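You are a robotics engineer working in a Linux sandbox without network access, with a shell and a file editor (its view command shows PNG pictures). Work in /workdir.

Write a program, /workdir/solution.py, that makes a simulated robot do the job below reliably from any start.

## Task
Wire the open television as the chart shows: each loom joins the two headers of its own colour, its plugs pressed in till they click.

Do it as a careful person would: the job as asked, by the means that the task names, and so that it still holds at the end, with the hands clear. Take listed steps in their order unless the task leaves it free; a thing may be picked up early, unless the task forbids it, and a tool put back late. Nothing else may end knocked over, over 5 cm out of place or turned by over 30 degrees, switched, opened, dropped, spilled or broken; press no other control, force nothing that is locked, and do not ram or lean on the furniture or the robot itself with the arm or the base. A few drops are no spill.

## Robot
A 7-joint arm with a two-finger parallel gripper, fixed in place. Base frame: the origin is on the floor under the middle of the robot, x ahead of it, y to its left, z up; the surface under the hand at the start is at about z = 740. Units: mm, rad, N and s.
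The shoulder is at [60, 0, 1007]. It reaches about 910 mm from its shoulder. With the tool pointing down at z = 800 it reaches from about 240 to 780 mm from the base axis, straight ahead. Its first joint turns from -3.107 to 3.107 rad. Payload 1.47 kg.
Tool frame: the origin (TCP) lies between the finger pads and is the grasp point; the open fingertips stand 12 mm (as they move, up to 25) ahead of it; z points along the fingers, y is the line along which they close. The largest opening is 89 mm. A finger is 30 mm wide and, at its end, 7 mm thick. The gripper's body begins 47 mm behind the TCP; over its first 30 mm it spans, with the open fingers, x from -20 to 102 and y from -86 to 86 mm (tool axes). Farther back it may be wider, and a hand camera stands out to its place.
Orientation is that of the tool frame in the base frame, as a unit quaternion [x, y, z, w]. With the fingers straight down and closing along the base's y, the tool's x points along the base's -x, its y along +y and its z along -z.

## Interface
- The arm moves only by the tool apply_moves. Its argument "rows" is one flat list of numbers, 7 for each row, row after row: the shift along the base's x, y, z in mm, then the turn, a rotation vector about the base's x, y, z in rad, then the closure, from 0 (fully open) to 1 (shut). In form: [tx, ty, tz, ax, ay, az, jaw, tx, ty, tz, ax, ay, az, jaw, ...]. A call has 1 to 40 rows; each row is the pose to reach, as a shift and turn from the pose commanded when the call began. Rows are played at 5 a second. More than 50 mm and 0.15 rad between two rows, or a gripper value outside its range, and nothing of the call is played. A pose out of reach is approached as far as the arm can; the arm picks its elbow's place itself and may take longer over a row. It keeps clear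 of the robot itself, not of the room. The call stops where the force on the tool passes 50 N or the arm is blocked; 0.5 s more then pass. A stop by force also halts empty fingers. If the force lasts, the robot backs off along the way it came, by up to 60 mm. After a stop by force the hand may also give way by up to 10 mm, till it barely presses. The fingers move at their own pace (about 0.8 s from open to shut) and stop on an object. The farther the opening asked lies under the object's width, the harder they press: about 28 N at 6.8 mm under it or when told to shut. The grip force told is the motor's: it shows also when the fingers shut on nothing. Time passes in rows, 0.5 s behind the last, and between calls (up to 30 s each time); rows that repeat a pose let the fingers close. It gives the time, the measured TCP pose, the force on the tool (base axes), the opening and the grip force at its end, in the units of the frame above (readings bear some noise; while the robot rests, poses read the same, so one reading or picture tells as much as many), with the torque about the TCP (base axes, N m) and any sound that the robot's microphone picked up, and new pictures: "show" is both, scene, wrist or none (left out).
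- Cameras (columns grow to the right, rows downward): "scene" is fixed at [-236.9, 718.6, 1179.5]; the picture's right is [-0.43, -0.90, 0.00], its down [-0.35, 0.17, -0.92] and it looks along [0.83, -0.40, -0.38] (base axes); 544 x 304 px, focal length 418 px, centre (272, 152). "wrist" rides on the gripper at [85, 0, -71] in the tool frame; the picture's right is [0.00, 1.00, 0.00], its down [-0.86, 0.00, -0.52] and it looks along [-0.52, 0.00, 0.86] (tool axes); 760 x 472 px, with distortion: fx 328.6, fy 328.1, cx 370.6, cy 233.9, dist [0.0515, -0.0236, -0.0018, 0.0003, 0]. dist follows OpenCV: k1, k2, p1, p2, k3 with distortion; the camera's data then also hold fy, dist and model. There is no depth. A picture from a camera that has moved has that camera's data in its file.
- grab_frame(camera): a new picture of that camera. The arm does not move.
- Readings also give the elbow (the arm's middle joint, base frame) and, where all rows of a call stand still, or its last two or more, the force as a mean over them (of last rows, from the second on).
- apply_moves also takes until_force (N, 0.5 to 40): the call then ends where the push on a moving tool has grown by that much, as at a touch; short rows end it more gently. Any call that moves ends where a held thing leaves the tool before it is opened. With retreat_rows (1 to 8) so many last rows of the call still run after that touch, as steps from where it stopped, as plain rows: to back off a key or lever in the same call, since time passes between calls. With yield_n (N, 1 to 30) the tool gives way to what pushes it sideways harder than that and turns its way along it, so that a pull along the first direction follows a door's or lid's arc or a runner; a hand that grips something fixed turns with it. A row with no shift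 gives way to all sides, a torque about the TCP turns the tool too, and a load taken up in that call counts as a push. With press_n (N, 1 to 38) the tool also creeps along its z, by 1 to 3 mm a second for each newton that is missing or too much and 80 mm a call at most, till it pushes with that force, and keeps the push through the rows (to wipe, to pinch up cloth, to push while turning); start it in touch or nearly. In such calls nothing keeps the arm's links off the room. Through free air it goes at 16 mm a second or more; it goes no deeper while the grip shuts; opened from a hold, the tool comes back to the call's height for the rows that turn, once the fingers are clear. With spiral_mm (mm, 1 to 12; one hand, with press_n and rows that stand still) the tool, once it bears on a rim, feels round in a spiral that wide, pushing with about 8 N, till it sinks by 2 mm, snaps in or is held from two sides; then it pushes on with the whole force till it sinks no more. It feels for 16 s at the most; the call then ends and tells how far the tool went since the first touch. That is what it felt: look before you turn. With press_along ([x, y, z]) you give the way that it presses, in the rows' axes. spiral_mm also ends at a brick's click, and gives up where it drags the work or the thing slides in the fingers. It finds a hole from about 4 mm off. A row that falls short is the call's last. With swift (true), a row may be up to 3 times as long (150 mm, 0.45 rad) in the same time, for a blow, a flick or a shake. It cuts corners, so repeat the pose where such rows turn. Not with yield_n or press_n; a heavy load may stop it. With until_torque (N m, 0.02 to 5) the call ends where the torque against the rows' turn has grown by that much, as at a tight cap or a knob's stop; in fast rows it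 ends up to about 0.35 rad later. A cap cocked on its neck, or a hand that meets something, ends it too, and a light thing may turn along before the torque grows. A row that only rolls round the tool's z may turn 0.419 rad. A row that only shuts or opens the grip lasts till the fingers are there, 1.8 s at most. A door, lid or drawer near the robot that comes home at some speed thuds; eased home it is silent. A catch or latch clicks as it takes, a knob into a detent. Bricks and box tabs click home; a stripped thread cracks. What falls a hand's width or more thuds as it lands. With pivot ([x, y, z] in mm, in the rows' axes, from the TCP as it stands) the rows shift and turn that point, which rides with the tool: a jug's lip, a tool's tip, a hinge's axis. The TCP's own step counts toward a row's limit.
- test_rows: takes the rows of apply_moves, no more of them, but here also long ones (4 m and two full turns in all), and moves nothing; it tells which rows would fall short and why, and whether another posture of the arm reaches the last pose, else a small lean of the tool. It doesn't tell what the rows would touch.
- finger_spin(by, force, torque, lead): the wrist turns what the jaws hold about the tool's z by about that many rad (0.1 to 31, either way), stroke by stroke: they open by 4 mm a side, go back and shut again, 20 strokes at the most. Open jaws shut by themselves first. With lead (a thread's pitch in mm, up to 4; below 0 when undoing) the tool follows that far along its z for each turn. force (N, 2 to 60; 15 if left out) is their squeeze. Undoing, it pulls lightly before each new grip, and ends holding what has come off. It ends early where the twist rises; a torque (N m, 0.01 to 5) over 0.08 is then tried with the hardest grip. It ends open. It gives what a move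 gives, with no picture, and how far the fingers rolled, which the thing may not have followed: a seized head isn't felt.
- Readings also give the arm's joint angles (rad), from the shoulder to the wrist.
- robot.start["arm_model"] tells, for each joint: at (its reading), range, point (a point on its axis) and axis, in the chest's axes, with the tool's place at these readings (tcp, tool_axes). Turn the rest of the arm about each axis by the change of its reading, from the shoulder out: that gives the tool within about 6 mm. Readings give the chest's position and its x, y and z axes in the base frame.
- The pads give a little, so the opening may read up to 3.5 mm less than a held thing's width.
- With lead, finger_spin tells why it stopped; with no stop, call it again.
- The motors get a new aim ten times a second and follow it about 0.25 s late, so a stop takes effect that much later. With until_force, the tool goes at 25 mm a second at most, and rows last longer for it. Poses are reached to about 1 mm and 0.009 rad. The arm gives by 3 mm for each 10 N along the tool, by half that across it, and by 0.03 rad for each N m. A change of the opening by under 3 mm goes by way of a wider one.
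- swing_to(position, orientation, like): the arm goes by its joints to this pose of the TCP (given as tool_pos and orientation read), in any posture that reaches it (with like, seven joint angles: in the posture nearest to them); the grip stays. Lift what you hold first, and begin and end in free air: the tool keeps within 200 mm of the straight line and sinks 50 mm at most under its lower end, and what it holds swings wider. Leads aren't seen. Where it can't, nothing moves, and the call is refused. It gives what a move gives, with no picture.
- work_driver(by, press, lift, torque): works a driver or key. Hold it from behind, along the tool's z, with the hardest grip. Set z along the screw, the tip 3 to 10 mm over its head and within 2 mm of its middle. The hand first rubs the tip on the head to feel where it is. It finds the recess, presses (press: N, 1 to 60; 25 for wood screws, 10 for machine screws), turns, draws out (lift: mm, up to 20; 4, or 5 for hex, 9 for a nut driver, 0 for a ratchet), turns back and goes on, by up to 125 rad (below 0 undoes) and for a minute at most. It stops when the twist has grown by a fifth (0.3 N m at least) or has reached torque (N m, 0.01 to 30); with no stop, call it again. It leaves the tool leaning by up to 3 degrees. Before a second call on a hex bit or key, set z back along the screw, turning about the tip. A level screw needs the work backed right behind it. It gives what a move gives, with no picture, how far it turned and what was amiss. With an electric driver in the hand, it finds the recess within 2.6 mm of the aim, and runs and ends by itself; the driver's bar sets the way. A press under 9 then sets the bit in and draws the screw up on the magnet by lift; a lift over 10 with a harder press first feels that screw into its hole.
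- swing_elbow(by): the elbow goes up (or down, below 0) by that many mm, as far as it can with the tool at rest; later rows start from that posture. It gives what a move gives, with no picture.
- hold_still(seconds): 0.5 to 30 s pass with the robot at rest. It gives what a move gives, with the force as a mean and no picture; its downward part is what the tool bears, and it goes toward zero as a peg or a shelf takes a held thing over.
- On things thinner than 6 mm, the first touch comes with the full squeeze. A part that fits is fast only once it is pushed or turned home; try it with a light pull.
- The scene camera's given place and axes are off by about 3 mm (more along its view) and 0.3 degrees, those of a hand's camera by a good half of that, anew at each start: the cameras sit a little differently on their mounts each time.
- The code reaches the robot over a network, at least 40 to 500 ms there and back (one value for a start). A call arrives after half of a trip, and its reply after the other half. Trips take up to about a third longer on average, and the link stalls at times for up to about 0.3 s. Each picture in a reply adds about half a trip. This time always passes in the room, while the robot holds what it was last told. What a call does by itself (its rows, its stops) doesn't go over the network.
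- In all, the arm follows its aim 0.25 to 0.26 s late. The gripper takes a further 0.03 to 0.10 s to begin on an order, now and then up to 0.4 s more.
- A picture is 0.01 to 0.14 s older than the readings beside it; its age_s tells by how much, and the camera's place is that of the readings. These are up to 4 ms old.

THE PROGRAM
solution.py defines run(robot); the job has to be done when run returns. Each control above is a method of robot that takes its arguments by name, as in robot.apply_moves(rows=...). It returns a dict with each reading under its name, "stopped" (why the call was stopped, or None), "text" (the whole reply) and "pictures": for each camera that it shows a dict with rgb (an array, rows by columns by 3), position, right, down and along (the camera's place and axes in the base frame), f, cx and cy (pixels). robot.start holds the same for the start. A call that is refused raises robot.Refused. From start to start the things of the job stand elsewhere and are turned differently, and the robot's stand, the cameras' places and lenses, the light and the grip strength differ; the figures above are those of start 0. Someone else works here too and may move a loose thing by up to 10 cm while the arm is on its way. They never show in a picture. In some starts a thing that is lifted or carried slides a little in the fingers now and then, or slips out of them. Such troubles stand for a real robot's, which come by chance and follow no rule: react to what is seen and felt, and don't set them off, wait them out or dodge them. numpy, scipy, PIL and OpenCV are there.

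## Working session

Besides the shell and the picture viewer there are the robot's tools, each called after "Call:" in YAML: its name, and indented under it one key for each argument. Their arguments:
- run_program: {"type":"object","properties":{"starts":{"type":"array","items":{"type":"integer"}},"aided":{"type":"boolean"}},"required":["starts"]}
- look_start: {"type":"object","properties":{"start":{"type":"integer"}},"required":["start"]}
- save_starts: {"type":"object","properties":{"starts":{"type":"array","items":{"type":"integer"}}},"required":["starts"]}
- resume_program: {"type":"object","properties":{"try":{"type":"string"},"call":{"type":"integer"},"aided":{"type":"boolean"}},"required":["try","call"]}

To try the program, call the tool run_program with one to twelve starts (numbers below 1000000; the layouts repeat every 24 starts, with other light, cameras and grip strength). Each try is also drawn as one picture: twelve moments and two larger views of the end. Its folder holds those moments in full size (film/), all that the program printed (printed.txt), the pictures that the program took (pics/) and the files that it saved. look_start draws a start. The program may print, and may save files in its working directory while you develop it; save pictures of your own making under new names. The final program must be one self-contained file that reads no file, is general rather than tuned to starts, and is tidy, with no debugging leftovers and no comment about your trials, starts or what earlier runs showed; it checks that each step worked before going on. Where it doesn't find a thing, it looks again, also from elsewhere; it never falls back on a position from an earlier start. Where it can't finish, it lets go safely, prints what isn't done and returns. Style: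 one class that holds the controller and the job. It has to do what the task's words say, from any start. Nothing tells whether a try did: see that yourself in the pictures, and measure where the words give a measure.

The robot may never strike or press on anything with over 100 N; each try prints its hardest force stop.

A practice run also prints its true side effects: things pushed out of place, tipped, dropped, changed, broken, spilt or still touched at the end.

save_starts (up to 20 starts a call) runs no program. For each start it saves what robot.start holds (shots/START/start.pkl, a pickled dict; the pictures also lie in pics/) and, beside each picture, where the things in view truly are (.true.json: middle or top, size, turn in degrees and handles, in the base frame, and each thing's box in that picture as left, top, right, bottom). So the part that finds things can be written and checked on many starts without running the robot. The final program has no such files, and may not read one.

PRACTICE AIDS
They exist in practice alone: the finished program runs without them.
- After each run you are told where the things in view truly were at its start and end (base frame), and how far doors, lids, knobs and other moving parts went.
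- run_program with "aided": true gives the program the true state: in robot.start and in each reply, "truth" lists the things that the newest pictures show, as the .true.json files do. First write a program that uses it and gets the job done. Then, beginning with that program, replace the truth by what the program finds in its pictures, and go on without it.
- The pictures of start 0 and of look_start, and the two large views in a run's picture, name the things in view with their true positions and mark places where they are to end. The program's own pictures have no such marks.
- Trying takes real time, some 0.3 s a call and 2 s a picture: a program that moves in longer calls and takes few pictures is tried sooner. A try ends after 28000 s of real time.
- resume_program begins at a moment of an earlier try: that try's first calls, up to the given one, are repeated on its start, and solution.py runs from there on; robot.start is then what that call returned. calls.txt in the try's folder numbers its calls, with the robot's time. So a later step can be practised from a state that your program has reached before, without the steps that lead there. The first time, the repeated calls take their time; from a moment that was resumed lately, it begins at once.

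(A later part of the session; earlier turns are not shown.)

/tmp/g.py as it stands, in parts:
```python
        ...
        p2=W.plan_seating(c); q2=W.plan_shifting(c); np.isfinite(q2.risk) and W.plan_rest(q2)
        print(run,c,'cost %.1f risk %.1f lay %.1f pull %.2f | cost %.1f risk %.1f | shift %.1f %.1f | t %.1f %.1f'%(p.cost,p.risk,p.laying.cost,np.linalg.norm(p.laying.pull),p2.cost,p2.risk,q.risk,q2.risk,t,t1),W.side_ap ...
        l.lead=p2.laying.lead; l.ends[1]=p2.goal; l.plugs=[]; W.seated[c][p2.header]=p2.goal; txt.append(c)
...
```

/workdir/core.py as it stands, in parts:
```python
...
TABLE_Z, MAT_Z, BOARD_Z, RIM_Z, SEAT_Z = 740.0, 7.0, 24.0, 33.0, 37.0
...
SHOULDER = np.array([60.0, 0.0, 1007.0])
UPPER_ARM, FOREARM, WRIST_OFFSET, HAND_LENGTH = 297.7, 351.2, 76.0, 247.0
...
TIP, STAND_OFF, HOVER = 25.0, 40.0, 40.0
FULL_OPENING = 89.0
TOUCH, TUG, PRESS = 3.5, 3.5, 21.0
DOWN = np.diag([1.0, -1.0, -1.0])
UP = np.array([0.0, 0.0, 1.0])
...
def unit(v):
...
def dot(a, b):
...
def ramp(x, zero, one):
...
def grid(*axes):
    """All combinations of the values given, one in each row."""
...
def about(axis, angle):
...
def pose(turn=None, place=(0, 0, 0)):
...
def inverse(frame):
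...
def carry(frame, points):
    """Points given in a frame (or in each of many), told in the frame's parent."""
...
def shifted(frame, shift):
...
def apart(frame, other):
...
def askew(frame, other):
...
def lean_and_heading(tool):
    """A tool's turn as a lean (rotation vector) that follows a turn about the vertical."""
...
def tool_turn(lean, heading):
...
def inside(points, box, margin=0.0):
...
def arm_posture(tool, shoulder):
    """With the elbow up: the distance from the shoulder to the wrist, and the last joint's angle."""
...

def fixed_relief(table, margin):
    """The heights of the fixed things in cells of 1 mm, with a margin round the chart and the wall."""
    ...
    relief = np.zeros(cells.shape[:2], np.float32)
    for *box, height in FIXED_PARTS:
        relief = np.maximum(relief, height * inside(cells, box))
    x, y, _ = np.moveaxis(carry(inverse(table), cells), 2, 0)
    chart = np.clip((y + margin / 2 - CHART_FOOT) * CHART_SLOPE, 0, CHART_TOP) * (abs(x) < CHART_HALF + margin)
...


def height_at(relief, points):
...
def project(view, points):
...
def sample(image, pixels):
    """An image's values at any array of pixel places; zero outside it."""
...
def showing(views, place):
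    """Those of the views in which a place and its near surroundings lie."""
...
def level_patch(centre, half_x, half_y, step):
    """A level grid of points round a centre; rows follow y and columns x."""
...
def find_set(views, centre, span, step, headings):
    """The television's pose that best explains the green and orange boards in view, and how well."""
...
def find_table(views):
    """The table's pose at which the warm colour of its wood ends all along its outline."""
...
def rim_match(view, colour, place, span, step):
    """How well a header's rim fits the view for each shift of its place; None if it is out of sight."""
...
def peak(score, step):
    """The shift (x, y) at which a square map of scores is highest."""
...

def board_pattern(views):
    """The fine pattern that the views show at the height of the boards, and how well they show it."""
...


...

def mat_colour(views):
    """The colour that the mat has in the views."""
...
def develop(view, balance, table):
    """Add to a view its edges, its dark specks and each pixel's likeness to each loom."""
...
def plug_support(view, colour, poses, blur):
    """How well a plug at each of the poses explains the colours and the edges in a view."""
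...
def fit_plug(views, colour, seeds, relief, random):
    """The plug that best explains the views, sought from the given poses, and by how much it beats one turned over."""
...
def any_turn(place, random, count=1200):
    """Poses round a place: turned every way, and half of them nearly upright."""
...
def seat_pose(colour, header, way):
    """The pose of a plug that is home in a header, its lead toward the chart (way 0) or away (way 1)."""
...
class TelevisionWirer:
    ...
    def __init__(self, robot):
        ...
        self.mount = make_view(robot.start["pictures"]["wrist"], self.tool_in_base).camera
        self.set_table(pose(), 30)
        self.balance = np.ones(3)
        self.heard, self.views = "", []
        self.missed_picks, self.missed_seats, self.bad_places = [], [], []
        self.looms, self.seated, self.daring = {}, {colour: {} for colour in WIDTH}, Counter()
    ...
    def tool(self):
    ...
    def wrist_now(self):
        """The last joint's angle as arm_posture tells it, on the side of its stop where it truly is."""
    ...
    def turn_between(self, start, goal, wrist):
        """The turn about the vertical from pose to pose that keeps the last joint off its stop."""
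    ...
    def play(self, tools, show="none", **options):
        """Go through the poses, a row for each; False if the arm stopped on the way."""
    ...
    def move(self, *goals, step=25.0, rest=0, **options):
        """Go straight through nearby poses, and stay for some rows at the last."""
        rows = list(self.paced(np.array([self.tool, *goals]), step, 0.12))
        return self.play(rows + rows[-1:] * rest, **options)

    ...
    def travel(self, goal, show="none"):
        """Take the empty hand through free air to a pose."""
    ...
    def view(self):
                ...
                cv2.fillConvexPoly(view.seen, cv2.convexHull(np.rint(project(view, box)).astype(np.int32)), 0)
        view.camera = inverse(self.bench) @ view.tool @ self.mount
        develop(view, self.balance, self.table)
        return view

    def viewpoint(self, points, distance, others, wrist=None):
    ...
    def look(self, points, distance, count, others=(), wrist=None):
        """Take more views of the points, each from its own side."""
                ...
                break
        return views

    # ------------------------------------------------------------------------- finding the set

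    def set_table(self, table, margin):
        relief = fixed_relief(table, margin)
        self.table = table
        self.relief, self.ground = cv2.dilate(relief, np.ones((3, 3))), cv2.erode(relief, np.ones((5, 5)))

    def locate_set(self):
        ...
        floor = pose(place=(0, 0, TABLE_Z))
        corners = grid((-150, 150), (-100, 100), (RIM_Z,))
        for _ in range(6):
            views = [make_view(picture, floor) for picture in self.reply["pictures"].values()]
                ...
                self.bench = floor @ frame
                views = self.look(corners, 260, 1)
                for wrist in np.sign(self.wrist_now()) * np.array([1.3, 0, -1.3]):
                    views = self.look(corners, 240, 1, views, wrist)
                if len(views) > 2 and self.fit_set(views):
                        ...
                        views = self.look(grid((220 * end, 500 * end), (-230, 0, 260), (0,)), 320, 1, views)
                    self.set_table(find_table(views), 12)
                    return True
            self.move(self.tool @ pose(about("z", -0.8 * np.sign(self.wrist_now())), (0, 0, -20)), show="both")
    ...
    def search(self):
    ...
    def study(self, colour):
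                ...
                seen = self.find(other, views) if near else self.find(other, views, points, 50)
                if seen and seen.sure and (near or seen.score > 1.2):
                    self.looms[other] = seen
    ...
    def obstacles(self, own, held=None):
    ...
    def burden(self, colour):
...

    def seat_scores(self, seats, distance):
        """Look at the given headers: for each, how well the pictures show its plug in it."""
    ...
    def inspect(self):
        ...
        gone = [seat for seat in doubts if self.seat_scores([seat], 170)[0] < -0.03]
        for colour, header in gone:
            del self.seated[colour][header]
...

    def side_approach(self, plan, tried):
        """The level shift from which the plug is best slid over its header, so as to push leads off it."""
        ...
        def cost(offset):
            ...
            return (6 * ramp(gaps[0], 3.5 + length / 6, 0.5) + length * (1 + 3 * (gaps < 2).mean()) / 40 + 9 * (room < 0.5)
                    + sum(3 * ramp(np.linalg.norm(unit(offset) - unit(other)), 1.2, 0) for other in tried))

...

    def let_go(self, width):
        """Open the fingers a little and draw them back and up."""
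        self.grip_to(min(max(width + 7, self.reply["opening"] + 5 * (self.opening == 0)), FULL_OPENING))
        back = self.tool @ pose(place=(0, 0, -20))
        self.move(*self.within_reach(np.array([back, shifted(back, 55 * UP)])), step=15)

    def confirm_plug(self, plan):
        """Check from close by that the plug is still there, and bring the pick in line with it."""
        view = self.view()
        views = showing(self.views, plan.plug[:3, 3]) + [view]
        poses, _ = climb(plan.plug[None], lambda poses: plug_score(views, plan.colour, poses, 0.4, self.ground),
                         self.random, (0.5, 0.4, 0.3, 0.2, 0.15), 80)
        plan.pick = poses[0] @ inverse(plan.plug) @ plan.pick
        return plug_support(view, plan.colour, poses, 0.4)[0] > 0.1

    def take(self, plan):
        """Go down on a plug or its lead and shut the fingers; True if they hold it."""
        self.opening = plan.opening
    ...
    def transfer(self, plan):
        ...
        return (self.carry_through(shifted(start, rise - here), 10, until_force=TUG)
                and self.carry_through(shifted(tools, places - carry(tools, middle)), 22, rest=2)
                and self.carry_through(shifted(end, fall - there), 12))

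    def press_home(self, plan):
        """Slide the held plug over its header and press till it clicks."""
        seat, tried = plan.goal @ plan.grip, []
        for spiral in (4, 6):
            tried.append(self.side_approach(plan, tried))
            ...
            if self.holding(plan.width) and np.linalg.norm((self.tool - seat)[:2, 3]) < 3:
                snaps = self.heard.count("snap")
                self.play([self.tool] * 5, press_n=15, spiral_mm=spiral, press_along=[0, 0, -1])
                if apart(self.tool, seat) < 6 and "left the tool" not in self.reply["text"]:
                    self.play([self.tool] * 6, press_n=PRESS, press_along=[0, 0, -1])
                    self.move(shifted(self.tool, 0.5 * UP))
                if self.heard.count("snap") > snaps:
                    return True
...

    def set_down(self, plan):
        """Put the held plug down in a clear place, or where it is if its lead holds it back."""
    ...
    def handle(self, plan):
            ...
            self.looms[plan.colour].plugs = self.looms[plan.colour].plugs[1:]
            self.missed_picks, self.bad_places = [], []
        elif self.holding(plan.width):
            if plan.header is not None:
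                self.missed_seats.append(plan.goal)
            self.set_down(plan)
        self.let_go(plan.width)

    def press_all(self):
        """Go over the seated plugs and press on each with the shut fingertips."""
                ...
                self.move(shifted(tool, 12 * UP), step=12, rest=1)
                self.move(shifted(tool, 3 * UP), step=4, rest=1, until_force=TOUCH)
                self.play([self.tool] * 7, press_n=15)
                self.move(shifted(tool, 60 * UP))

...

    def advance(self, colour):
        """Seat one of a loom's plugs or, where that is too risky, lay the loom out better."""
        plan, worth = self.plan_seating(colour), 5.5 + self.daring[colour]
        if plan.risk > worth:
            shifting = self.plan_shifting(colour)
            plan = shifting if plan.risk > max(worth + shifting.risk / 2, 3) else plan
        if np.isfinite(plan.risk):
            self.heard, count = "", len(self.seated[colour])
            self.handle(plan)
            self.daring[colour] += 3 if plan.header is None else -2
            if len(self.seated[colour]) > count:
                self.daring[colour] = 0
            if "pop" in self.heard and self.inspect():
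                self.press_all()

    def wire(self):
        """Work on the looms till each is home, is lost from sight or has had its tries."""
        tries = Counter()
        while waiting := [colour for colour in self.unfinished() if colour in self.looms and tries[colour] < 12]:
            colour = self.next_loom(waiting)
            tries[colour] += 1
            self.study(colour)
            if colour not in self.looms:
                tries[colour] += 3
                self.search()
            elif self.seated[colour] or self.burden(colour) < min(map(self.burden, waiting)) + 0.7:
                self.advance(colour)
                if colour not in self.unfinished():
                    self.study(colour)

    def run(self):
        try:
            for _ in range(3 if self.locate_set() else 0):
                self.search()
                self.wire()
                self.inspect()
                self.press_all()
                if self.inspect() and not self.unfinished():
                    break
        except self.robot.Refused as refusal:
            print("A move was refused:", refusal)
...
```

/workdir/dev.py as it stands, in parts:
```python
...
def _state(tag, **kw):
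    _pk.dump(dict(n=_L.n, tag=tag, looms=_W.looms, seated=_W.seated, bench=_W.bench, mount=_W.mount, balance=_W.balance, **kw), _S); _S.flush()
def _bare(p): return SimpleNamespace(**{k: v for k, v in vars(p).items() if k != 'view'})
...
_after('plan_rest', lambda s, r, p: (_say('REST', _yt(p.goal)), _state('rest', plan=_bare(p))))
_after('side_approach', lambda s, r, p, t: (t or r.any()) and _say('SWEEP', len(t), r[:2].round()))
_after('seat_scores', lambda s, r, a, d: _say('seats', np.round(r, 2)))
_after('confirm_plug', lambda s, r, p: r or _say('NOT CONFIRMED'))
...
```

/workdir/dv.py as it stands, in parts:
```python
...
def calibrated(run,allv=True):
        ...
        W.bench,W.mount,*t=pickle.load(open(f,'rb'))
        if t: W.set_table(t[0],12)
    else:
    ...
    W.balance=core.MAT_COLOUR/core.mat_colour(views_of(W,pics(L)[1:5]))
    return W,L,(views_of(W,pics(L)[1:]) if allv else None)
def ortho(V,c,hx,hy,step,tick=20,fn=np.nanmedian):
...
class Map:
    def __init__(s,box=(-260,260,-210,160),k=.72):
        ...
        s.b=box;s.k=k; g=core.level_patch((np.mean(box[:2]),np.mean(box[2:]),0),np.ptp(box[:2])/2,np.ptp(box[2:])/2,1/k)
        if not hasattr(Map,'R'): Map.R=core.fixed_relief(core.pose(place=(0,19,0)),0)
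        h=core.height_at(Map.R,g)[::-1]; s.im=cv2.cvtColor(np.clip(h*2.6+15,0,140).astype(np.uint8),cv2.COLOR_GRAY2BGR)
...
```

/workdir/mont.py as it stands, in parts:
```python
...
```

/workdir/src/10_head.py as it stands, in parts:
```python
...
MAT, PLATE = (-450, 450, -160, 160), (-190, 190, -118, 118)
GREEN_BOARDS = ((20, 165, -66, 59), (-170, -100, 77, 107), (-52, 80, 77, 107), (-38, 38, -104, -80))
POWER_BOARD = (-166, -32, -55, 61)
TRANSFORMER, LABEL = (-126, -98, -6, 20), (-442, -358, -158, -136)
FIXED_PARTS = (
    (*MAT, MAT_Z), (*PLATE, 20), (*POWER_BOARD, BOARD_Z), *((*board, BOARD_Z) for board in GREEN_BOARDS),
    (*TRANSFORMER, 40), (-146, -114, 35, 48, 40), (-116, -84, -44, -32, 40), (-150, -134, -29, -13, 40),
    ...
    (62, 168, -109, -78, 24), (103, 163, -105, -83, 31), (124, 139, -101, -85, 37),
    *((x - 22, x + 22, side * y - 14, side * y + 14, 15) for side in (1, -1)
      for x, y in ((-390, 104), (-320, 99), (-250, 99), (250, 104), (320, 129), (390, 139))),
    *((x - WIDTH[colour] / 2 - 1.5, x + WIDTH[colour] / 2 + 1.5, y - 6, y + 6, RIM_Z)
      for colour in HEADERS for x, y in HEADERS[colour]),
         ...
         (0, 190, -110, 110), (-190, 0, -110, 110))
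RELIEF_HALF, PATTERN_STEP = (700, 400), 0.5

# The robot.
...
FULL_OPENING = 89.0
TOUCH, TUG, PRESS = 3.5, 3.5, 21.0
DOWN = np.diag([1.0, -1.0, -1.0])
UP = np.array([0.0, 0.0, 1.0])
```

```bash
cd /workdir && python - <<'E'
from ed import *
between('src/35_colour.py','def board_pattern(','def mat_colour(','''def board_pattern(views, frame):
    """The fine pattern that the views show on the boards of a set at this pose, and how well they show it."""
    places = carry(frame, level_patch(*PATTERN_PATCH))
    total, weight = 0, 0
    for view in views:
        pixels, sight = project(view, places), view.camera[:3, 3] - places
        logs = np.log(sample(view.rgb, pixels).mean(2) + 15)
        fine = cv2.GaussianBlur(logs, (0, 0), 1) - cv2.GaussianBlur(logs, (0, 0), 4)
        sharp = ramp(sight[..., 2] / dot(sight, sight), 1 / 550, 1 / 250)
        sharp *= cv2.erode(sample(view.seen, pixels), np.ones((15, 15)))
        total, weight = total + sharp * fine / (abs(fine) + 0.08), weight + sharp
    return np.float32(total / np.maximum(weight, 1)), np.float32(np.minimum(weight, 1))


def match_pattern(model, views, frame):
    """The set's pose, near the given one, at which the views show its pattern best, and how well they do."""
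    pattern, weight = board_pattern(views, frame)
    padded, size, best = np.pad(pattern, 40), np.array(model.shape[::-1]), 0.0
    for step in (0.5, 0.1):
        angles = best + step * np.arange(-6, 7)
        turned = (cv2.warpAffine(model, cv2.getRotationMatrix2D(size // 2.0, -angle, 1), size, flags=cv2.INTER_CUBIC)
                  for angle in angles)
        scores = [cv2.matchTemplate(padded, one, cv2.TM_CCORR) for one in turned]
        best, score = max(zip(angles, scores), key=lambda one: one[1].max())
    match = score.max() / (np.linalg.norm(model * weight) * np.linalg.norm(pattern[model != 0]) + 1)
    return frame @ pose(about("z", np.radians(best)), (*peak(score, PATTERN_PATCH[-1]), 0)), match


''')
sub('src/10_head.py',("RELIEF_HALF, PATTERN_STEP = (700, 400), 0.5\n","RELIEF_HALF, PATTERN_PATCH = (700, 400), ((0, 0, BOARD_Z), 190, 125, 0.5)\n"),
("""FIXED_PARTS = (
    (*MAT, MAT_Z), (*PLATE, 20),""","""MAT_PARTS = (
    (*MAT, MAT_Z), *((x - 22, x + 22, side * y - 14, side * y + 14, 15) for side in (1, -1)
                     for x, y in ((-390, 104), (-320, 99), (-250, 99), (250, 104), (320, 129), (390, 139))),
)
SET_PARTS = (
    (*PLATE, 20),"""),
("""    *((x - 22, x + 22, side * y - 14, side * y + 14, 15) for side in (1, -1)
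      for x, y in ((-390, 104), (-320, 99), (-250, 99), (250, 104), (320, 129), (390, 139))),
    *((x - W""","    *((x - W"),
("TOUCH, TUG, PRESS = 3.5, 3.5, 21.0\n","TOUCH, TUG, PRESS = 3.5, 3.5, 21.0\nTIME_LIMIT = 3000.0\n"))
sub('src/25_hand.py',("def fixed_relief(table, margin):","def fixed_relief(mat, table, margin):"),
("""    for *box, height in FIXED_PARTS:
        relief = np.maximum(relief, height * inside(cells, box))
""","""    for parts, places in ((MAT_PARTS, carry(inverse(mat), cells)), (SET_PARTS, cells)):
        for *box, height in parts:
            relief = np.maximum(relief, height * inside(places, box))
"""))
sub('src/60_ctrl.py',("        self.set_table(pose(), 30)\n        self.balance = np.ones(3)\n","        self.furnish(pose(), pose(), 30)\n        self.balance, self.pattern = np.ones(3), None\n"),
("""    def set_table(self, table, margin):
        relief = fixed_relief(table, margin)
        self.table = table
""","""    def furnish(self, mat, table, margin=12):
        \"\"\"Adopt these poses of the mat and the table.\"\"\"
        relief = fixed_relief(mat, table, margin)
        self.mat, self.table = mat, table
"""),
("""        view.camera = inverse(self.bench) @ view.tool @ self.mount
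        develop(view, self.balance, self.table)
        return view
""","""        self.register(view)
        return view

    def register(self, view):
        view.camera = inverse(self.bench) @ view.tool @ self.mount
        develop(view, self.balance, self.table)
"""),
("""                break
        return views
""","""                break
        if self.pattern is not None and len(views) > 1:
            self.follow_set(views)
        return views
"""),
("        corners = grid((-150, 150), (-100, 100), (RIM_Z,))\n",""),
("self.look(corners, 260, 1)","self.look(grid(*SET_CORNERS), 260, 1)"),("self.look(corners, 240","self.look(grid(*SET_CORNERS), 240"),
("""                    self.set_table(find_table(views), 12)
""","""                    self.furnish(pose(), find_table(views))
                    places = level_patch(*PATTERN_PATCH)
                    flat = height_at(cv2.dilate(self.ground, np.ones((15, 15))), places) == BOARD_Z
                    self.pattern = board_pattern(views, pose())[0] * flat
"""))
s=open('src/60_ctrl.py').read().rstrip('\n')+'''

    def follow_set(self, views):
        """Keep the bench frame on the television, which stands loose, if the views show enough of it."""
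        if board_pattern(views, pose())[1][self.pattern != 0].mean() < 0.35:
            return
        frame, match = match_pattern(self.pattern, views, pose())
        if match < 0.35:
            rough = find_set(views, (0, 0), 140, 2, np.radians(np.arange(-40, 41, 2)))[1]
            frame, match = match_pattern(self.pattern, views, rough)
        if match >= 0.35 and abs(carry(frame - pose(), grid(*SET_CORNERS))).max() > 0.6:
            self.bench = self.bench @ frame
            self.furnish(inverse(frame) @ self.mat, inverse(frame) @ self.table)
            for view in views:
                self.register(view)
'''
open('src/60_ctrl.py','w').write(s)
sub('src/10_head.py',("GREEN_BOARDS = (","SET_CORNERS = ((-150, 150), (-100, 100), (RIM_Z,))\nGREEN_BOARDS = ("))
sub('dv.py',("W.set_table(t[0],12)","W.furnish(core.pose(),t[0])"),("core.fixed_relief(core.pose(place","core.fixed_relief(core.pose(),core.pose(place"),
("    return W,L,(views_of","    W.pattern=core.board_pattern(views_of(W,pics(L)[1:5]),core.pose())[0]*(core.height_at(cv2.dilate(W.ground,np.ones((15,15))),core.level_patch(*core.PATTERN_PATCH))==24)\n    return W,L,(views_of"))
E
./build.sh dev; grep -n "def board_pattern" -B4 core.py | head; grep -n "def mat_colour" -B4 core.py
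cat > /tmp/vac.py <<'E'
from dv import *
from core import *
R=[]
for run in sys.argv[1:]:
    W,L,_=calibrated(run,False); S=states(run); P=pics(L); groups=[]
    for p,st in zip(S,S[1:]):
        ls=[l for l in P if p['n']<l['n']<=st['n'] and 'study' in l['who']][:3]
        if st['tag']=='study' and ls and len(st['seated'][st['colour']])==2: groups.append((ls,st['seated']))
        if st['tag']=='study' and sum(map(len,st['seated'].values()))==12: break
    ls=[l for l in P if 'inspect' in l['who'] and l['n']>st['n']][:12]
    groups+=[(ls[i:i+3],st['seated']) for i in range(0,len(ls),3)]
    for ls,seated in groups:
        V=views_of(W,ls); W.follow_set(V)
        for c in HEADERS:
            for h in (0,1):
                seat=seated[c].get(h,seat_pose(c,h,0)); vs=showing(V,seat[:3,3])
                if len(vs)<3: continue
                sup=np.array([plug_support(v,c,seat[None],.6)[0] for v in vs])
                rm=[rim_match(v,c,HEADERS[c][h],1,.2) for v in vs]; rm=[r for r in rm if r is not None]
                if rm: R.append((run,ls[0]['n'],c,h,h in seated[c],sup.mean(),sup.max(),np.mean(rm,0).max(),np.max(rm)))
    del W,L,S,P,V,groups
pickle.dump(R,open('/tmp/vac.pkl','wb'))
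for c in HEADERS:
  for h in (0,1):
    print(c,h,*['%s n%d sup %s max %s rim %s'%('S' if s else 'V',len(A),np.percentile(A[:,0],[0,50,100]),np.percentile(A[:,1],[0,100]),np.percentile(A[:,2],[0,50,100])) for s in (1,0) for A in [np.array([r[5:] for r in R if r[2:5]==(c,h,s)])] if len(A)])
E
timeout 560 ./py /tmp/vac.py 018_start37 018_start38 018_start39 018_start44 018_start45 018_start46 018_start47
```

```text
1658 solution.py
351-    """The shift (x, y) at which a square map of scores is highest."""
352-    return (np.array(np.unravel_index(score.argmax(), score.shape))[::-1] - len(score) // 2) * step
353-
354-
355:def board_pattern(views, frame):
379-    match = score.max() / (np.linalg.norm(model * weight) * np.linalg.norm(pattern[model != 0]) + 1)
380-    return frame @ pose(about("z", np.radians(best)), (*peak(score, PATTERN_PATCH[-1]), 0)), match
381-
382-
383:def mat_colour(views):
yellow 0 S n32 sup [0.19 0.51 0.66] max [0.29 0.77] rim [0.2  0.27 0.35] V n4 sup [-0.28 -0.23 -0.16] max [-0.19 -0.04] rim [0.72 0.75 0.76]
yellow 1 S n41 sup [0.16 0.47 0.62] max [0.26 0.72] rim [0.22 0.29 0.41] V n1 sup [-0.08 -0.08 -0.08] max [-0.02 -0.02] rim [0.75 0.75 0.75]
blue 0 S n24 sup [0.4  0.51 0.6 ] max [0.48 0.69] rim [0.05 0.14 0.22]
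blue 1 S n29 sup [0.46 0.53 0.67] max [0.48 0.77] rim [0.07 0.17 0.24] V n2 sup [-0.11 -0.08 -0.04] max [-0.02  0.06] rim [0.6  0.62 0.63]
white 0 S n31 sup [0.22 0.45 0.6 ] max [0.28 0.68] rim [0.12 0.19 0.32] V n6 sup [-0.2  -0.1   0.02] max [-0.11  0.24] rim [0.63 0.66 0.7 ]
white 1 S n41 sup [0.35 0.46 0.58] max [0.47 0.67] rim [0.11 0.22 0.3 ] V n9 sup [-0.18 -0.13  0.03] max [-0.11  0.19] rim [0.64 0.7  0.75]
orange 0 S n25 sup [0.24 0.45 0.6 ] max [0.29 0.68] rim [0.16 0.24 0.34] V n5 sup [-0.24 -0.21 -0.13] max [-0.17  0.16] rim [0.67 0.67 0.72]
orange 1 S n36 sup [0.18 0.41 0.6 ] max [0.27 0.64] rim [0.13 0.24 0.33] V n18 sup [-0.34 -0.17 -0.02] max [-0.27  0.03] rim [0.53 0.68 0.73]
green 0 S n35 sup [-0.06  0.43  0.55] max [0.08 0.65] rim [0.05 0.19 0.29] V n14 sup [-0.25  0.01  0.1 ] max [-0.    0.18] rim [0.56 0.68 0.74]
green 1 S n30 sup [0.35 0.51 0.65] max [0.42 0.74] rim [0.11 0.22 0.34] V n6 sup [-0.23 -0.17 -0.1 ] max [-0.13  0.02] rim [0.7  0.74 0.76]
red 0 S n21 sup [0.27 0.51 0.58] max [0.41 0.67] rim [0.12 0.21 0.24]
red 1 S n26 sup [0.32 0.44 0.62] max [0.39 0.68] rim [0.07 0.19 0.3 ]
```

```bash
cd /workdir && cat > /tmp/q6.py <<'E'
from dv import *
from core import *
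def bendq(tool,shoulder):
    along = tool[..., :3, 2]
    flange = tool[..., :3, 3] - HAND_LENGTH * along - shoulder
    forearm = flange
    for _ in range(3):
        offset = unit(forearm - dot(forearm, along)[..., None] * along)
        wrist = flange - WRIST_OFFSET * offset
        span, out = np.linalg.norm(wrist, axis=-1, keepdims=True), unit(wrist)
        run = (span ** 2 + FOREARM ** 2 - UPPER_ARM ** 2) / (2 * span)
        rise = np.sqrt(np.maximum(FOREARM ** 2 - run ** 2, 0))
        forearm = run * out - rise * unit(UP - out[..., 2:] * out)
    return np.arctan2(dot(forearm,offset),dot(forearm,along))
A=[]
for run in sorted(glob.glob('runs/01[68]_*')):
    run=os.path.basename(run); L=logs(run)
    for a,l in zip(L,L[1:]):
        o=l['o']; T=pose(Rotation.from_quat(o['orientation']).as_matrix(),o['tool_pos'])
        A.append((bendq(T,SHOULDER),o['joint angles'][5],arm_posture(T,SHOULDER)[0]))
        if 'out of reach' in o['text'] and l['call']!='grab_frame': print(run,l['n'],l['who'][-5:-3],np.array(o['joint angles']),'%.2f %.0f'%(A[-1][0],A[-1][2]),[x[50:150] for x in o['text'].split('\n') if 'reach' in x])
    del L
A=np.array(A); print(np.percentile(A,[0,.1,1,5,50,100],axis=0)); print(np.percentile(A[:,0]-A[:,1],[0,1,50,99,100]))
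E
./py /tmp/q6.py
```

```text
016_start28 429 ['set_down', 'move'] [ 0.81  1.18 -0.2   0.38  0.25  1.78 -0.17] 1.95 648 ['w 11 (row 11: the arm is stretched; short by 6.0 mm and 0.017 rad)']
018_start42 536 ['let_go', 'move'] [ 0.94  0.01 -0.25  2.72 -1.2  -0.05  1.1 ] 0.09 227 ["w 1 (row 1: the arm can't take that pose from this posture; short by 4.0 mm and 0.087 rad)"]
[[ -0.23  -0.8  221.71]
 [ -0.16  -0.59 228.72]
 [  0.05  -0.1  247.87]
 [  0.5    0.32 301.81]
 [  1.06   0.85 466.18]
 [  2.32   2.17 648.69]]
[-0.54 -0.06  0.22  0.27  0.95]
```

```bash
cd /workdir && ./py - <<'E'
from dv import *
from core import *
W,L,_=calibrated('018_start42',False)
for n in (375,389,404,418,424,425):
    o=L[n]['o']; print(n,W.bench[:3,:3].T@o['wrist_force'],W.bench[:3,:3].T@o['torque'])
print(L[422]['o']['text'][:900])
del L
A=[]
for run in sorted(glob.glob('runs/01[68]_*')):
    run=os.path.basename(run); L=logs(run)
    for l in L:
        o=l['o']; F=np.array(o['wrist_force'])
        if 'let_go' in l['who'] and 'move' in l['who'] and np.linalg.norm(F)>2.2: print(run,l['n'],F,o.get('heard'))
        if l['kw'].get('press_n') and 'spiral_mm' not in l['kw']:
            p=np.array(o['tool_pos'])-SHOULDER; r=unit(p*(1,1,0)); A.append((l['kw']['press_n'],np.hypot(*p[:2]),F@r,F@np.cross(UP,r),F[2]))
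    del L
A=np.array(A)
for n in (15,21):
  for a in range(250,750,100):
    B=A[(A[:,0]==n)&(A[:,1]>a)&(A[:,1]<=a+100)]
    if len(B): print(n,a,len(B),B[:,2:].mean(0),B[:,2:].std(0))
E
```

```text
375 [ 2.5   1.43 -0.4 ] [ 0.02 -0.08 -0.05]
389 [-0.25  1.7  -0.4 ] [ 0.06 -0.    0.01]
404 [-0.68  1.29 -1.8 ] [ 0.07 -0.03 -0.03]
418 [ 2.5   1.15 -0.5 ] [ 0.05 -0.09 -0.06]
424 [0.87 0.83 0.6 ] [ 0.01 -0.02 -0.06]
425 [ 5.85  2.57 -5.7 ] [-0.   -0.14 -0.11]
time: 1423.4
tool_pos: [311.3, 307.6, 800.7]
orientation: [0.922, 0.386, -0.005, 0.002]
wrist_force: [-5.2, -6.3, 17.9]
mean force: [-4.67, -5.68, 18.81]
torque: [-0.15, 0.11, 0.01]
opening: 18.0
grasp_force: 27.8
joint angles: [0.29, 0.091, 0.588, 2.498, -0.091, 0.579, 0.161]
elbow: [117.8, 47.4, 1293.3]
joints allow a turn about the tool's z of: [2.967, -3.84]
chest position: [-0.4, -0.3, 1007.0]
chest axes: [[1.0, 0.0, 0.0003], [0.0, 1.0, 0.0003], [-0.0003, -0.0003, 1.0]]
018_start42 425 [ 6.  -2.2 -5.7] None
15 250 3 [-5.57  0.1  14.6 ] [1.17 0.37 1.77]
15 350 27 [-5.09 -0.01 14.96] [1.08 1.56 0.75]
15 450 67 [-5.52 -0.05 14.59] [1.36 0.85 0.9 ]
15 550 36 [-6.17 -0.08 14.42] [0.81 0.61 0.73]
15 650 1 [-4.53 -0.74 15.7 ] [0. 0. 0.]
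21 250 1 [-5.44  0.17 20.8 ] [0. 0. 0.]
21 350 20 [-8.35  0.03 20.71] [1.3  0.98 1.13]
21 450 59 [-8.78  0.18 20.73] [1.72 1.15 0.88]
21 550 48 [-9.91 -0.09 20.64] [2.47 1.32 0.7 ]
```

```bash
cd /workdir && for r in runs/01[68]_*; do grep -v '!call' $r/say.txt | grep -A1 "SWEEP 1" | grep -v -E "SWEEP|--" | awk -v r=$r '{c[$3]++} END{for(k in c) printf "%s %s %d; ", r,k,c[k]}'; done; echo
python - <<'E'
from ed import *
between('src/75_act.py','    def let_go(','    def confirm_plug(','''    def let_go(self, width):
        """Open the fingers a little and draw them back and up, giving way to a lead that holds on to them."""
        self.grip_to(min(max(width + 7, self.reply["opening"] + 5 * (self.opening == 0)), FULL_OPENING))
        back = self.tool @ pose(place=(0, 0, -25))
        height = back[2, 3] + 55
        for _ in range(5):
            way = self.within_reach(np.array([back, shifted(back, (height - back[2, 3]) * UP)]))
            if self.move(*way, step=12, until_force=TUG):
                break
            lean, heading = lean_and_heading(self.tool)
            pull = self.reply["wrist_force"] @ self.bench[:3, :3] * (1, 1, 0)
            tip = carry(self.tool, TIP * UP)
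            caught = bool(self.reply["stopped"]) and tip[2] > SEAT_Z + 15
            back = pose(tool_turn(0.6 * lean, heading + 0.6 * caught * np.sign(self.reply["torque"][2])),
                        tip + (20 * unit(pull) if caught else 10 * UP)) @ pose(place=-TIP * UP)

''')
sub('src/75_act.py',("""        seat, tried = plan.goal @ plan.grip, []
""","""        seat, tried, snaps = plan.goal @ plan.grip, [], self.heard.count("snap")
"""),("""                snaps = self.heard.count("snap")
                self.play(""","""                self.play("""),
("""                    self.play([self.tool] * 6, press_n=PRESS, press_along=[0, 0, -1])
                    self.move(shifted(self.tool, 0.5 * UP))
""","""                    self.press_down(PRESS)
"""),
("""    def press_home(self, plan):""","""    def press_down(self, force):
        \"\"\"Press straight down. The arm spreads outward under load, so it is aimed a little inward.\"\"\"
        inward = unit((SHOULDER - self.reply["tool_pos"]) * (1, 1, 0))
        self.play([self.tool] * 7, press_n=force, press_along=unit(0.3 * inward - UP).tolist())

    def press_home(self, plan):"""),
("                self.play([self.tool] * 7, press_n=15)\n","                self.press_down(15)\n"),
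("self.move(shifted(tool, 3 * UP), step=4, rest=1, until_force=TOUCH)","self.move(shifted(tool, UP), step=4, rest=1, until_force=TOUCH)"),
("carry(tools, middle)), 22, rest=2)","carry(tools, middle)), 22, rest=2, until_force=TUG)"),
("""        elif self.holding(plan.width):
            if plan.header is not None:
                self.missed_seats.append(plan.goal)
            self.set_down(plan)
        self.let_go(plan.width)
""","""        elif self.holding(plan.width):
            if plan.header is not None:
                self.missed_seats.append(plan.goal)
            self.set_down(plan)
        self.let_go(plan.width)
"""))
between('src/65_know.py','    def seat_scores(','        for colour, header in gone:','''    def seat_signs(self, views, colour, seat):
        """How well the views show a plug in its seat, and how well they show that header's empty rim."""
        views = showing(views, seat[:3, 3])
        rims = [rim_match(view, colour, seat[:2, 3], 1, 0.2) for view in views]
        return (np.mean([plug_support(view, colour, seat[None], 0.6)[0] for view in views] or [0]),
                np.mean([rim for rim in rims if rim is not None] or [0], 0).max())

    def has_left(self, colour, seat):
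        """Look closely at a header: True if it is empty or its plug lies loose by it."""
        views = self.look(carry(seat, grid(*[(-10, 10)] * 3)), 170, 3)
        there, empty = self.seat_signs(views, colour, seat)
        plug = fit_plug(views, colour, any_turn(seat[:3, 3] + 4 * UP, self.random), self.ground, self.random)
        return empty > 0.47 or plug.score > max(there + 0.35, 0.55) and apart(plug.pose, seat) > 4

    def inspect(self):
        """Make sure that the plugs that clicked are still in their headers; False if one has come out."""
        views = self.look(grid(*SET_CORNERS), 240, 3)
        seats = [(colour, header, seat) for colour in WIDTH for header, seat in self.seated[colour].items()]
        signs = [self.seat_signs(views, colour, seat) for colour, _, seat in seats]
        gone = [(colour, header) for (colour, header, seat), (there, empty) in zip(seats, signs)
                if (there < 0.22 or empty > 0.42) and self.has_left(colour, seat)]
''')
sub('src/65_know.py',("if seen and seen.sure and (near or seen.score > 1.2):","if seen and seen.sure and seen.score > (min(self.looms[other].score, 1.3) if near else 1.3):"))
between('src/80_job.py','    def advance(','    def run(self):','''    def advance(self, colour):
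        """Seat one of a loom's plugs or, where that is too risky, lay the loom out better."""
        for plug, header, way in itertools.product(self.looms[colour].plugs, (0, 1), (0, 1)):
            seat = seat_pose(colour, header, way)
            if apart(plug, seat) < 2.5 and askew(plug, seat) < 0.3:
                self.seated[colour][header] = seat
                self.press_on(seat)
                return
        plan, worth = self.plan_seating(colour), 5.5 + self.daring[colour]
        if plan.risk > worth:
            shifting = self.plan_shifting(colour)
            plan = shifting if plan.risk > max(worth + shifting.risk / 2, 3) else plan
        if np.isfinite(plan.risk):
            self.handle(plan)
            if plan.header in self.seated[colour]:
                self.daring[colour] = 0
            else:
                self.daring[colour] += 3 if plan.header is None else -2
                self.look(grid(*SET_CORNERS), 240, 2)

    def in_time(self):
        return self.reply["time"] - self.robot.start["time"] < TIME_LIMIT

    def wire(self):
        """Work on the looms till each is home, is lost from sight or has had its tries."""
        tries = Counter()
        while self.in_time():
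            waiting = [colour for colour in self.unfinished() if colour in self.looms and tries[colour] < 12]
            if not waiting:
                break
            colour = self.next_loom(waiting)
            tries[colour] += 1
            self.study(colour)
            if colour not in self.looms:
                tries[colour] += 3
                self.search()
            elif self.seated[colour] or self.burden(colour) < min(map(self.burden, waiting)) + 0.7:
                self.advance(colour)
                if colour not in self.unfinished():
                    self.study(colour)
            if "pop" in self.heard:
                self.heard = ""
                if self.inspect():
                    self.press_all()

''')
sub('src/80_job.py',("if self.inspect() and not self.unfinished():","if self.inspect() and not self.unfinished() or not self.in_time():"))
s=open('src/75_act.py').read(); s=s[:s.index('    def press_all(')]+'''    def press_on(self, seat):
        """Press on a seated plug with the shut fingertips."""
        self.opening = 0
        tools = seat @ pose(about("z", np.arange(12) * np.pi / 6) @ DOWN, (TIP + 10) * UP)
        hard, soft = self.obstacles(None, seat)
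        costs = (self.pick_cost(tools, 0, 0, hard[:0], np.vstack([hard, soft]))
                 + 0.5 * abs(self.turn_between(self.tool, tools, self.wrist_now())))
        tool = tools[costs.argmin()]
        if np.isfinite(costs.min()) and self.travel(shifted(tool, 60 * UP)):
            self.move(shifted(tool, UP), step=5, rest=1, until_force=TOUCH)
            if apart(self.tool, tool) < 8:
                self.press_down(15)
            self.move(shifted(tool, 70 * UP))

    def press_all(self):
        for seat in sorted((seat for colour in WIDTH for seat in self.seated[colour].values()),
                           key=lambda one: np.arctan2(*one[:2, 3])):
            self.press_on(seat)
'''
open('src/75_act.py','w').write(s)
sub('dev.py',("_after('seat_scores', lambda s, r, a, d: _say('seats', np.round(r, 2)))","_after('seat_signs', lambda s, r, v, c, p: (r[0] < .22 or r[1] > .42) and _say('signs', c, _yt(p), np.round(r, 2)))\n_after('has_left', lambda s, r, c, p: r and _say('GONE', c, _yt(p)))\n_after('furnish', lambda s, r, m, *a: np.linalg.norm(m[:2, 3]) > 2 and _say('tv', _yt(inverse(m))))"),
("balance=_W.balance,","balance=_W.balance, mat=_W.mat, table=_W.table,"))
E
./build.sh dev; sed -n '/def inspect/,/^$/p' core.py; sed -n '/def run(self)/,$p' core.py
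```

```text
runs/016_start26 PRESS 1; runs/016_start28 PRESS 1; runs/016_start31 PRESS 1; runs/016_start34 PRESS 1; runs/018_start40 PRESS 117; runs/018_start42 PRESS 2; 
1700 solution.py
    def inspect(self):
        """Make sure that the plugs that clicked are still in their headers; False if one has come out."""
        views = self.look(grid(*SET_CORNERS), 240, 3)
        seats = [(colour, header, seat) for colour in WIDTH for header, seat in self.seated[colour].items()]
        signs = [self.seat_signs(views, colour, seat) for colour, _, seat in seats]
        gone = [(colour, header) for (colour, header, seat), (there, empty) in zip(seats, signs)
                if (there < 0.22 or empty > 0.42) and self.has_left(colour, seat)]
        for colour, header in gone:
            del self.seated[colour][header]
        return not gone

    def run(self):
        try:
            for _ in range(3 if self.locate_set() else 0):
                self.search()
                self.wire()
                self.inspect()
                self.press_all()
                if self.inspect() and not self.unfinished() or not self.in_time():
                    break
        except self.robot.Refused as refusal:
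            print("A move was refused:", refusal)
            self.let_go(self.reply["opening"])
        for colour in self.unfinished():
            print(f"Not done: {2 - len(self.seated[colour])} of the {colour} loom's plugs not seated.")
```

```bash
cd /workdir && python - <<'E'
from ed import *
between('src/75_act.py','    def press_home(','    def set_down(','''    def press_home(self, plan):
        """Slide the held plug over its header and press till it clicks."""
        seat, side, snaps = plan.goal @ plan.grip, self.side_approach(plan), self.heard.count("snap")
        self.move(shifted(seat, side + HOVER * UP), shifted(seat, side + 22 * UP), step=12, rest=2)
        self.move(*shifted(seat, np.array([side, -3 * unit(side), 0 * side]) + 8 * UP), step=4, rest=2,
                  until_force=TOUCH)
        if self.reply["stopped"]:
            self.move(shifted(self.tool, 4 * UP), shifted(seat, (self.tool - seat)[2, 3] * UP + 4 * UP), step=4,
                      rest=2, until_force=2 * TOUCH)
        if self.holding(plan.width) and np.linalg.norm((self.tool - seat)[:2, 3]) < 3:
            self.play([self.tool] * 5, press_n=15, spiral_mm=4, press_along=[0, 0, -1])
            if apart(self.tool, seat) < 5 and "left the tool" not in self.reply["text"]:
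                self.press_down(PRESS)
        if self.heard.count("snap") > snaps:
            return True
        self.missed_sides.append(side)
        self.move(shifted(self.tool, 20 * UP), shifted(seat, (HOVER + 10) * UP), step=10)
        return False

''')
sub('src/75_act.py',("self.missed_picks, self.bad_places = [], []","self.missed_picks, self.missed_sides, self.bad_places = [], [], []"))
sub('src/60_ctrl.py',("self.missed_picks, self.missed_seats, self.bad_places = [], [], []","self.missed_picks, self.missed_seats, self.missed_sides, self.bad_places = [], [], [], []"))
sub('src/70_plan.py',("def side_approach(self, plan, tried):","def side_approach(self, plan):"),("+ sum(3 * ramp(np.linalg.norm(unit(offset) - unit(other)), 1.2, 0) for other in tried))","+ sum(ramp(np.linalg.norm(unit(offset) - unit(side)), 1.2, 0) for side in self.missed_sides))"))
sub('dev.py',("lambda s, r, p, t: (t or r.any()) and _say('SWEEP', len(t), r[:2].round())","lambda s, r, p: r.any() and _say('SWEEP', r[:2].round())"))
E
./build.sh dev; python -m pyflakes core.py 2>&1 | head; grep -n "set_table\|seat_scores\|FIXED_PARTS" core.py; sed -i 's/W.set_table(\(.*\)\[2\],12)/W.furnish(pose(),\1[2])/; s/side_approach(p2,\[\])/side_approach(p2)/' /tmp/g.py; rm runs/018_start4[02]/logfull.pkl
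cat > /tmp/dry.py <<'E'
# dry run of new code paths with a kinematic fake robot replaying logged pictures
from dv import *
from core import *
W,L,_=calibrated('018_start44',False); S=[s for s in states('018_start44') if s['n']<=280][-1]; W.looms=S['looms']; W.seated=S['seated']
it=iter([l['o'] for l in pics(L) if l['n']>274])
class R(Fake):
    def apply_moves(s,rows,show,**k):
        if show!='none': return next(it)
        r=np.array(rows[-7:]); o=dict(W.reply); o['tool_pos']=list(o['tool_pos']+r[:3]); o['orientation']=list((Rotation.from_rotvec(r[3:6])*Rotation.from_quat(o['orientation'])).as_quat()); o['stopped']=s.stop; return o
    def swing_to(s,**k): return W.reply
W.robot=R(L[0]['o']); W.robot.stop=None; W.reply=L[274]['o']
print(W.inspect(),W.mat[:2,3]); W.press_all(); W.robot.stop='x'; W.let_go(14); print(W.tool[:3,3],W.in_time())
E
./py /tmp/dry.py
```

```text
1696 solution.py
python3.13: No module named pyflakes
True [-0.5 -1.5]
[-21.77 -15.02 222.  ] True
```

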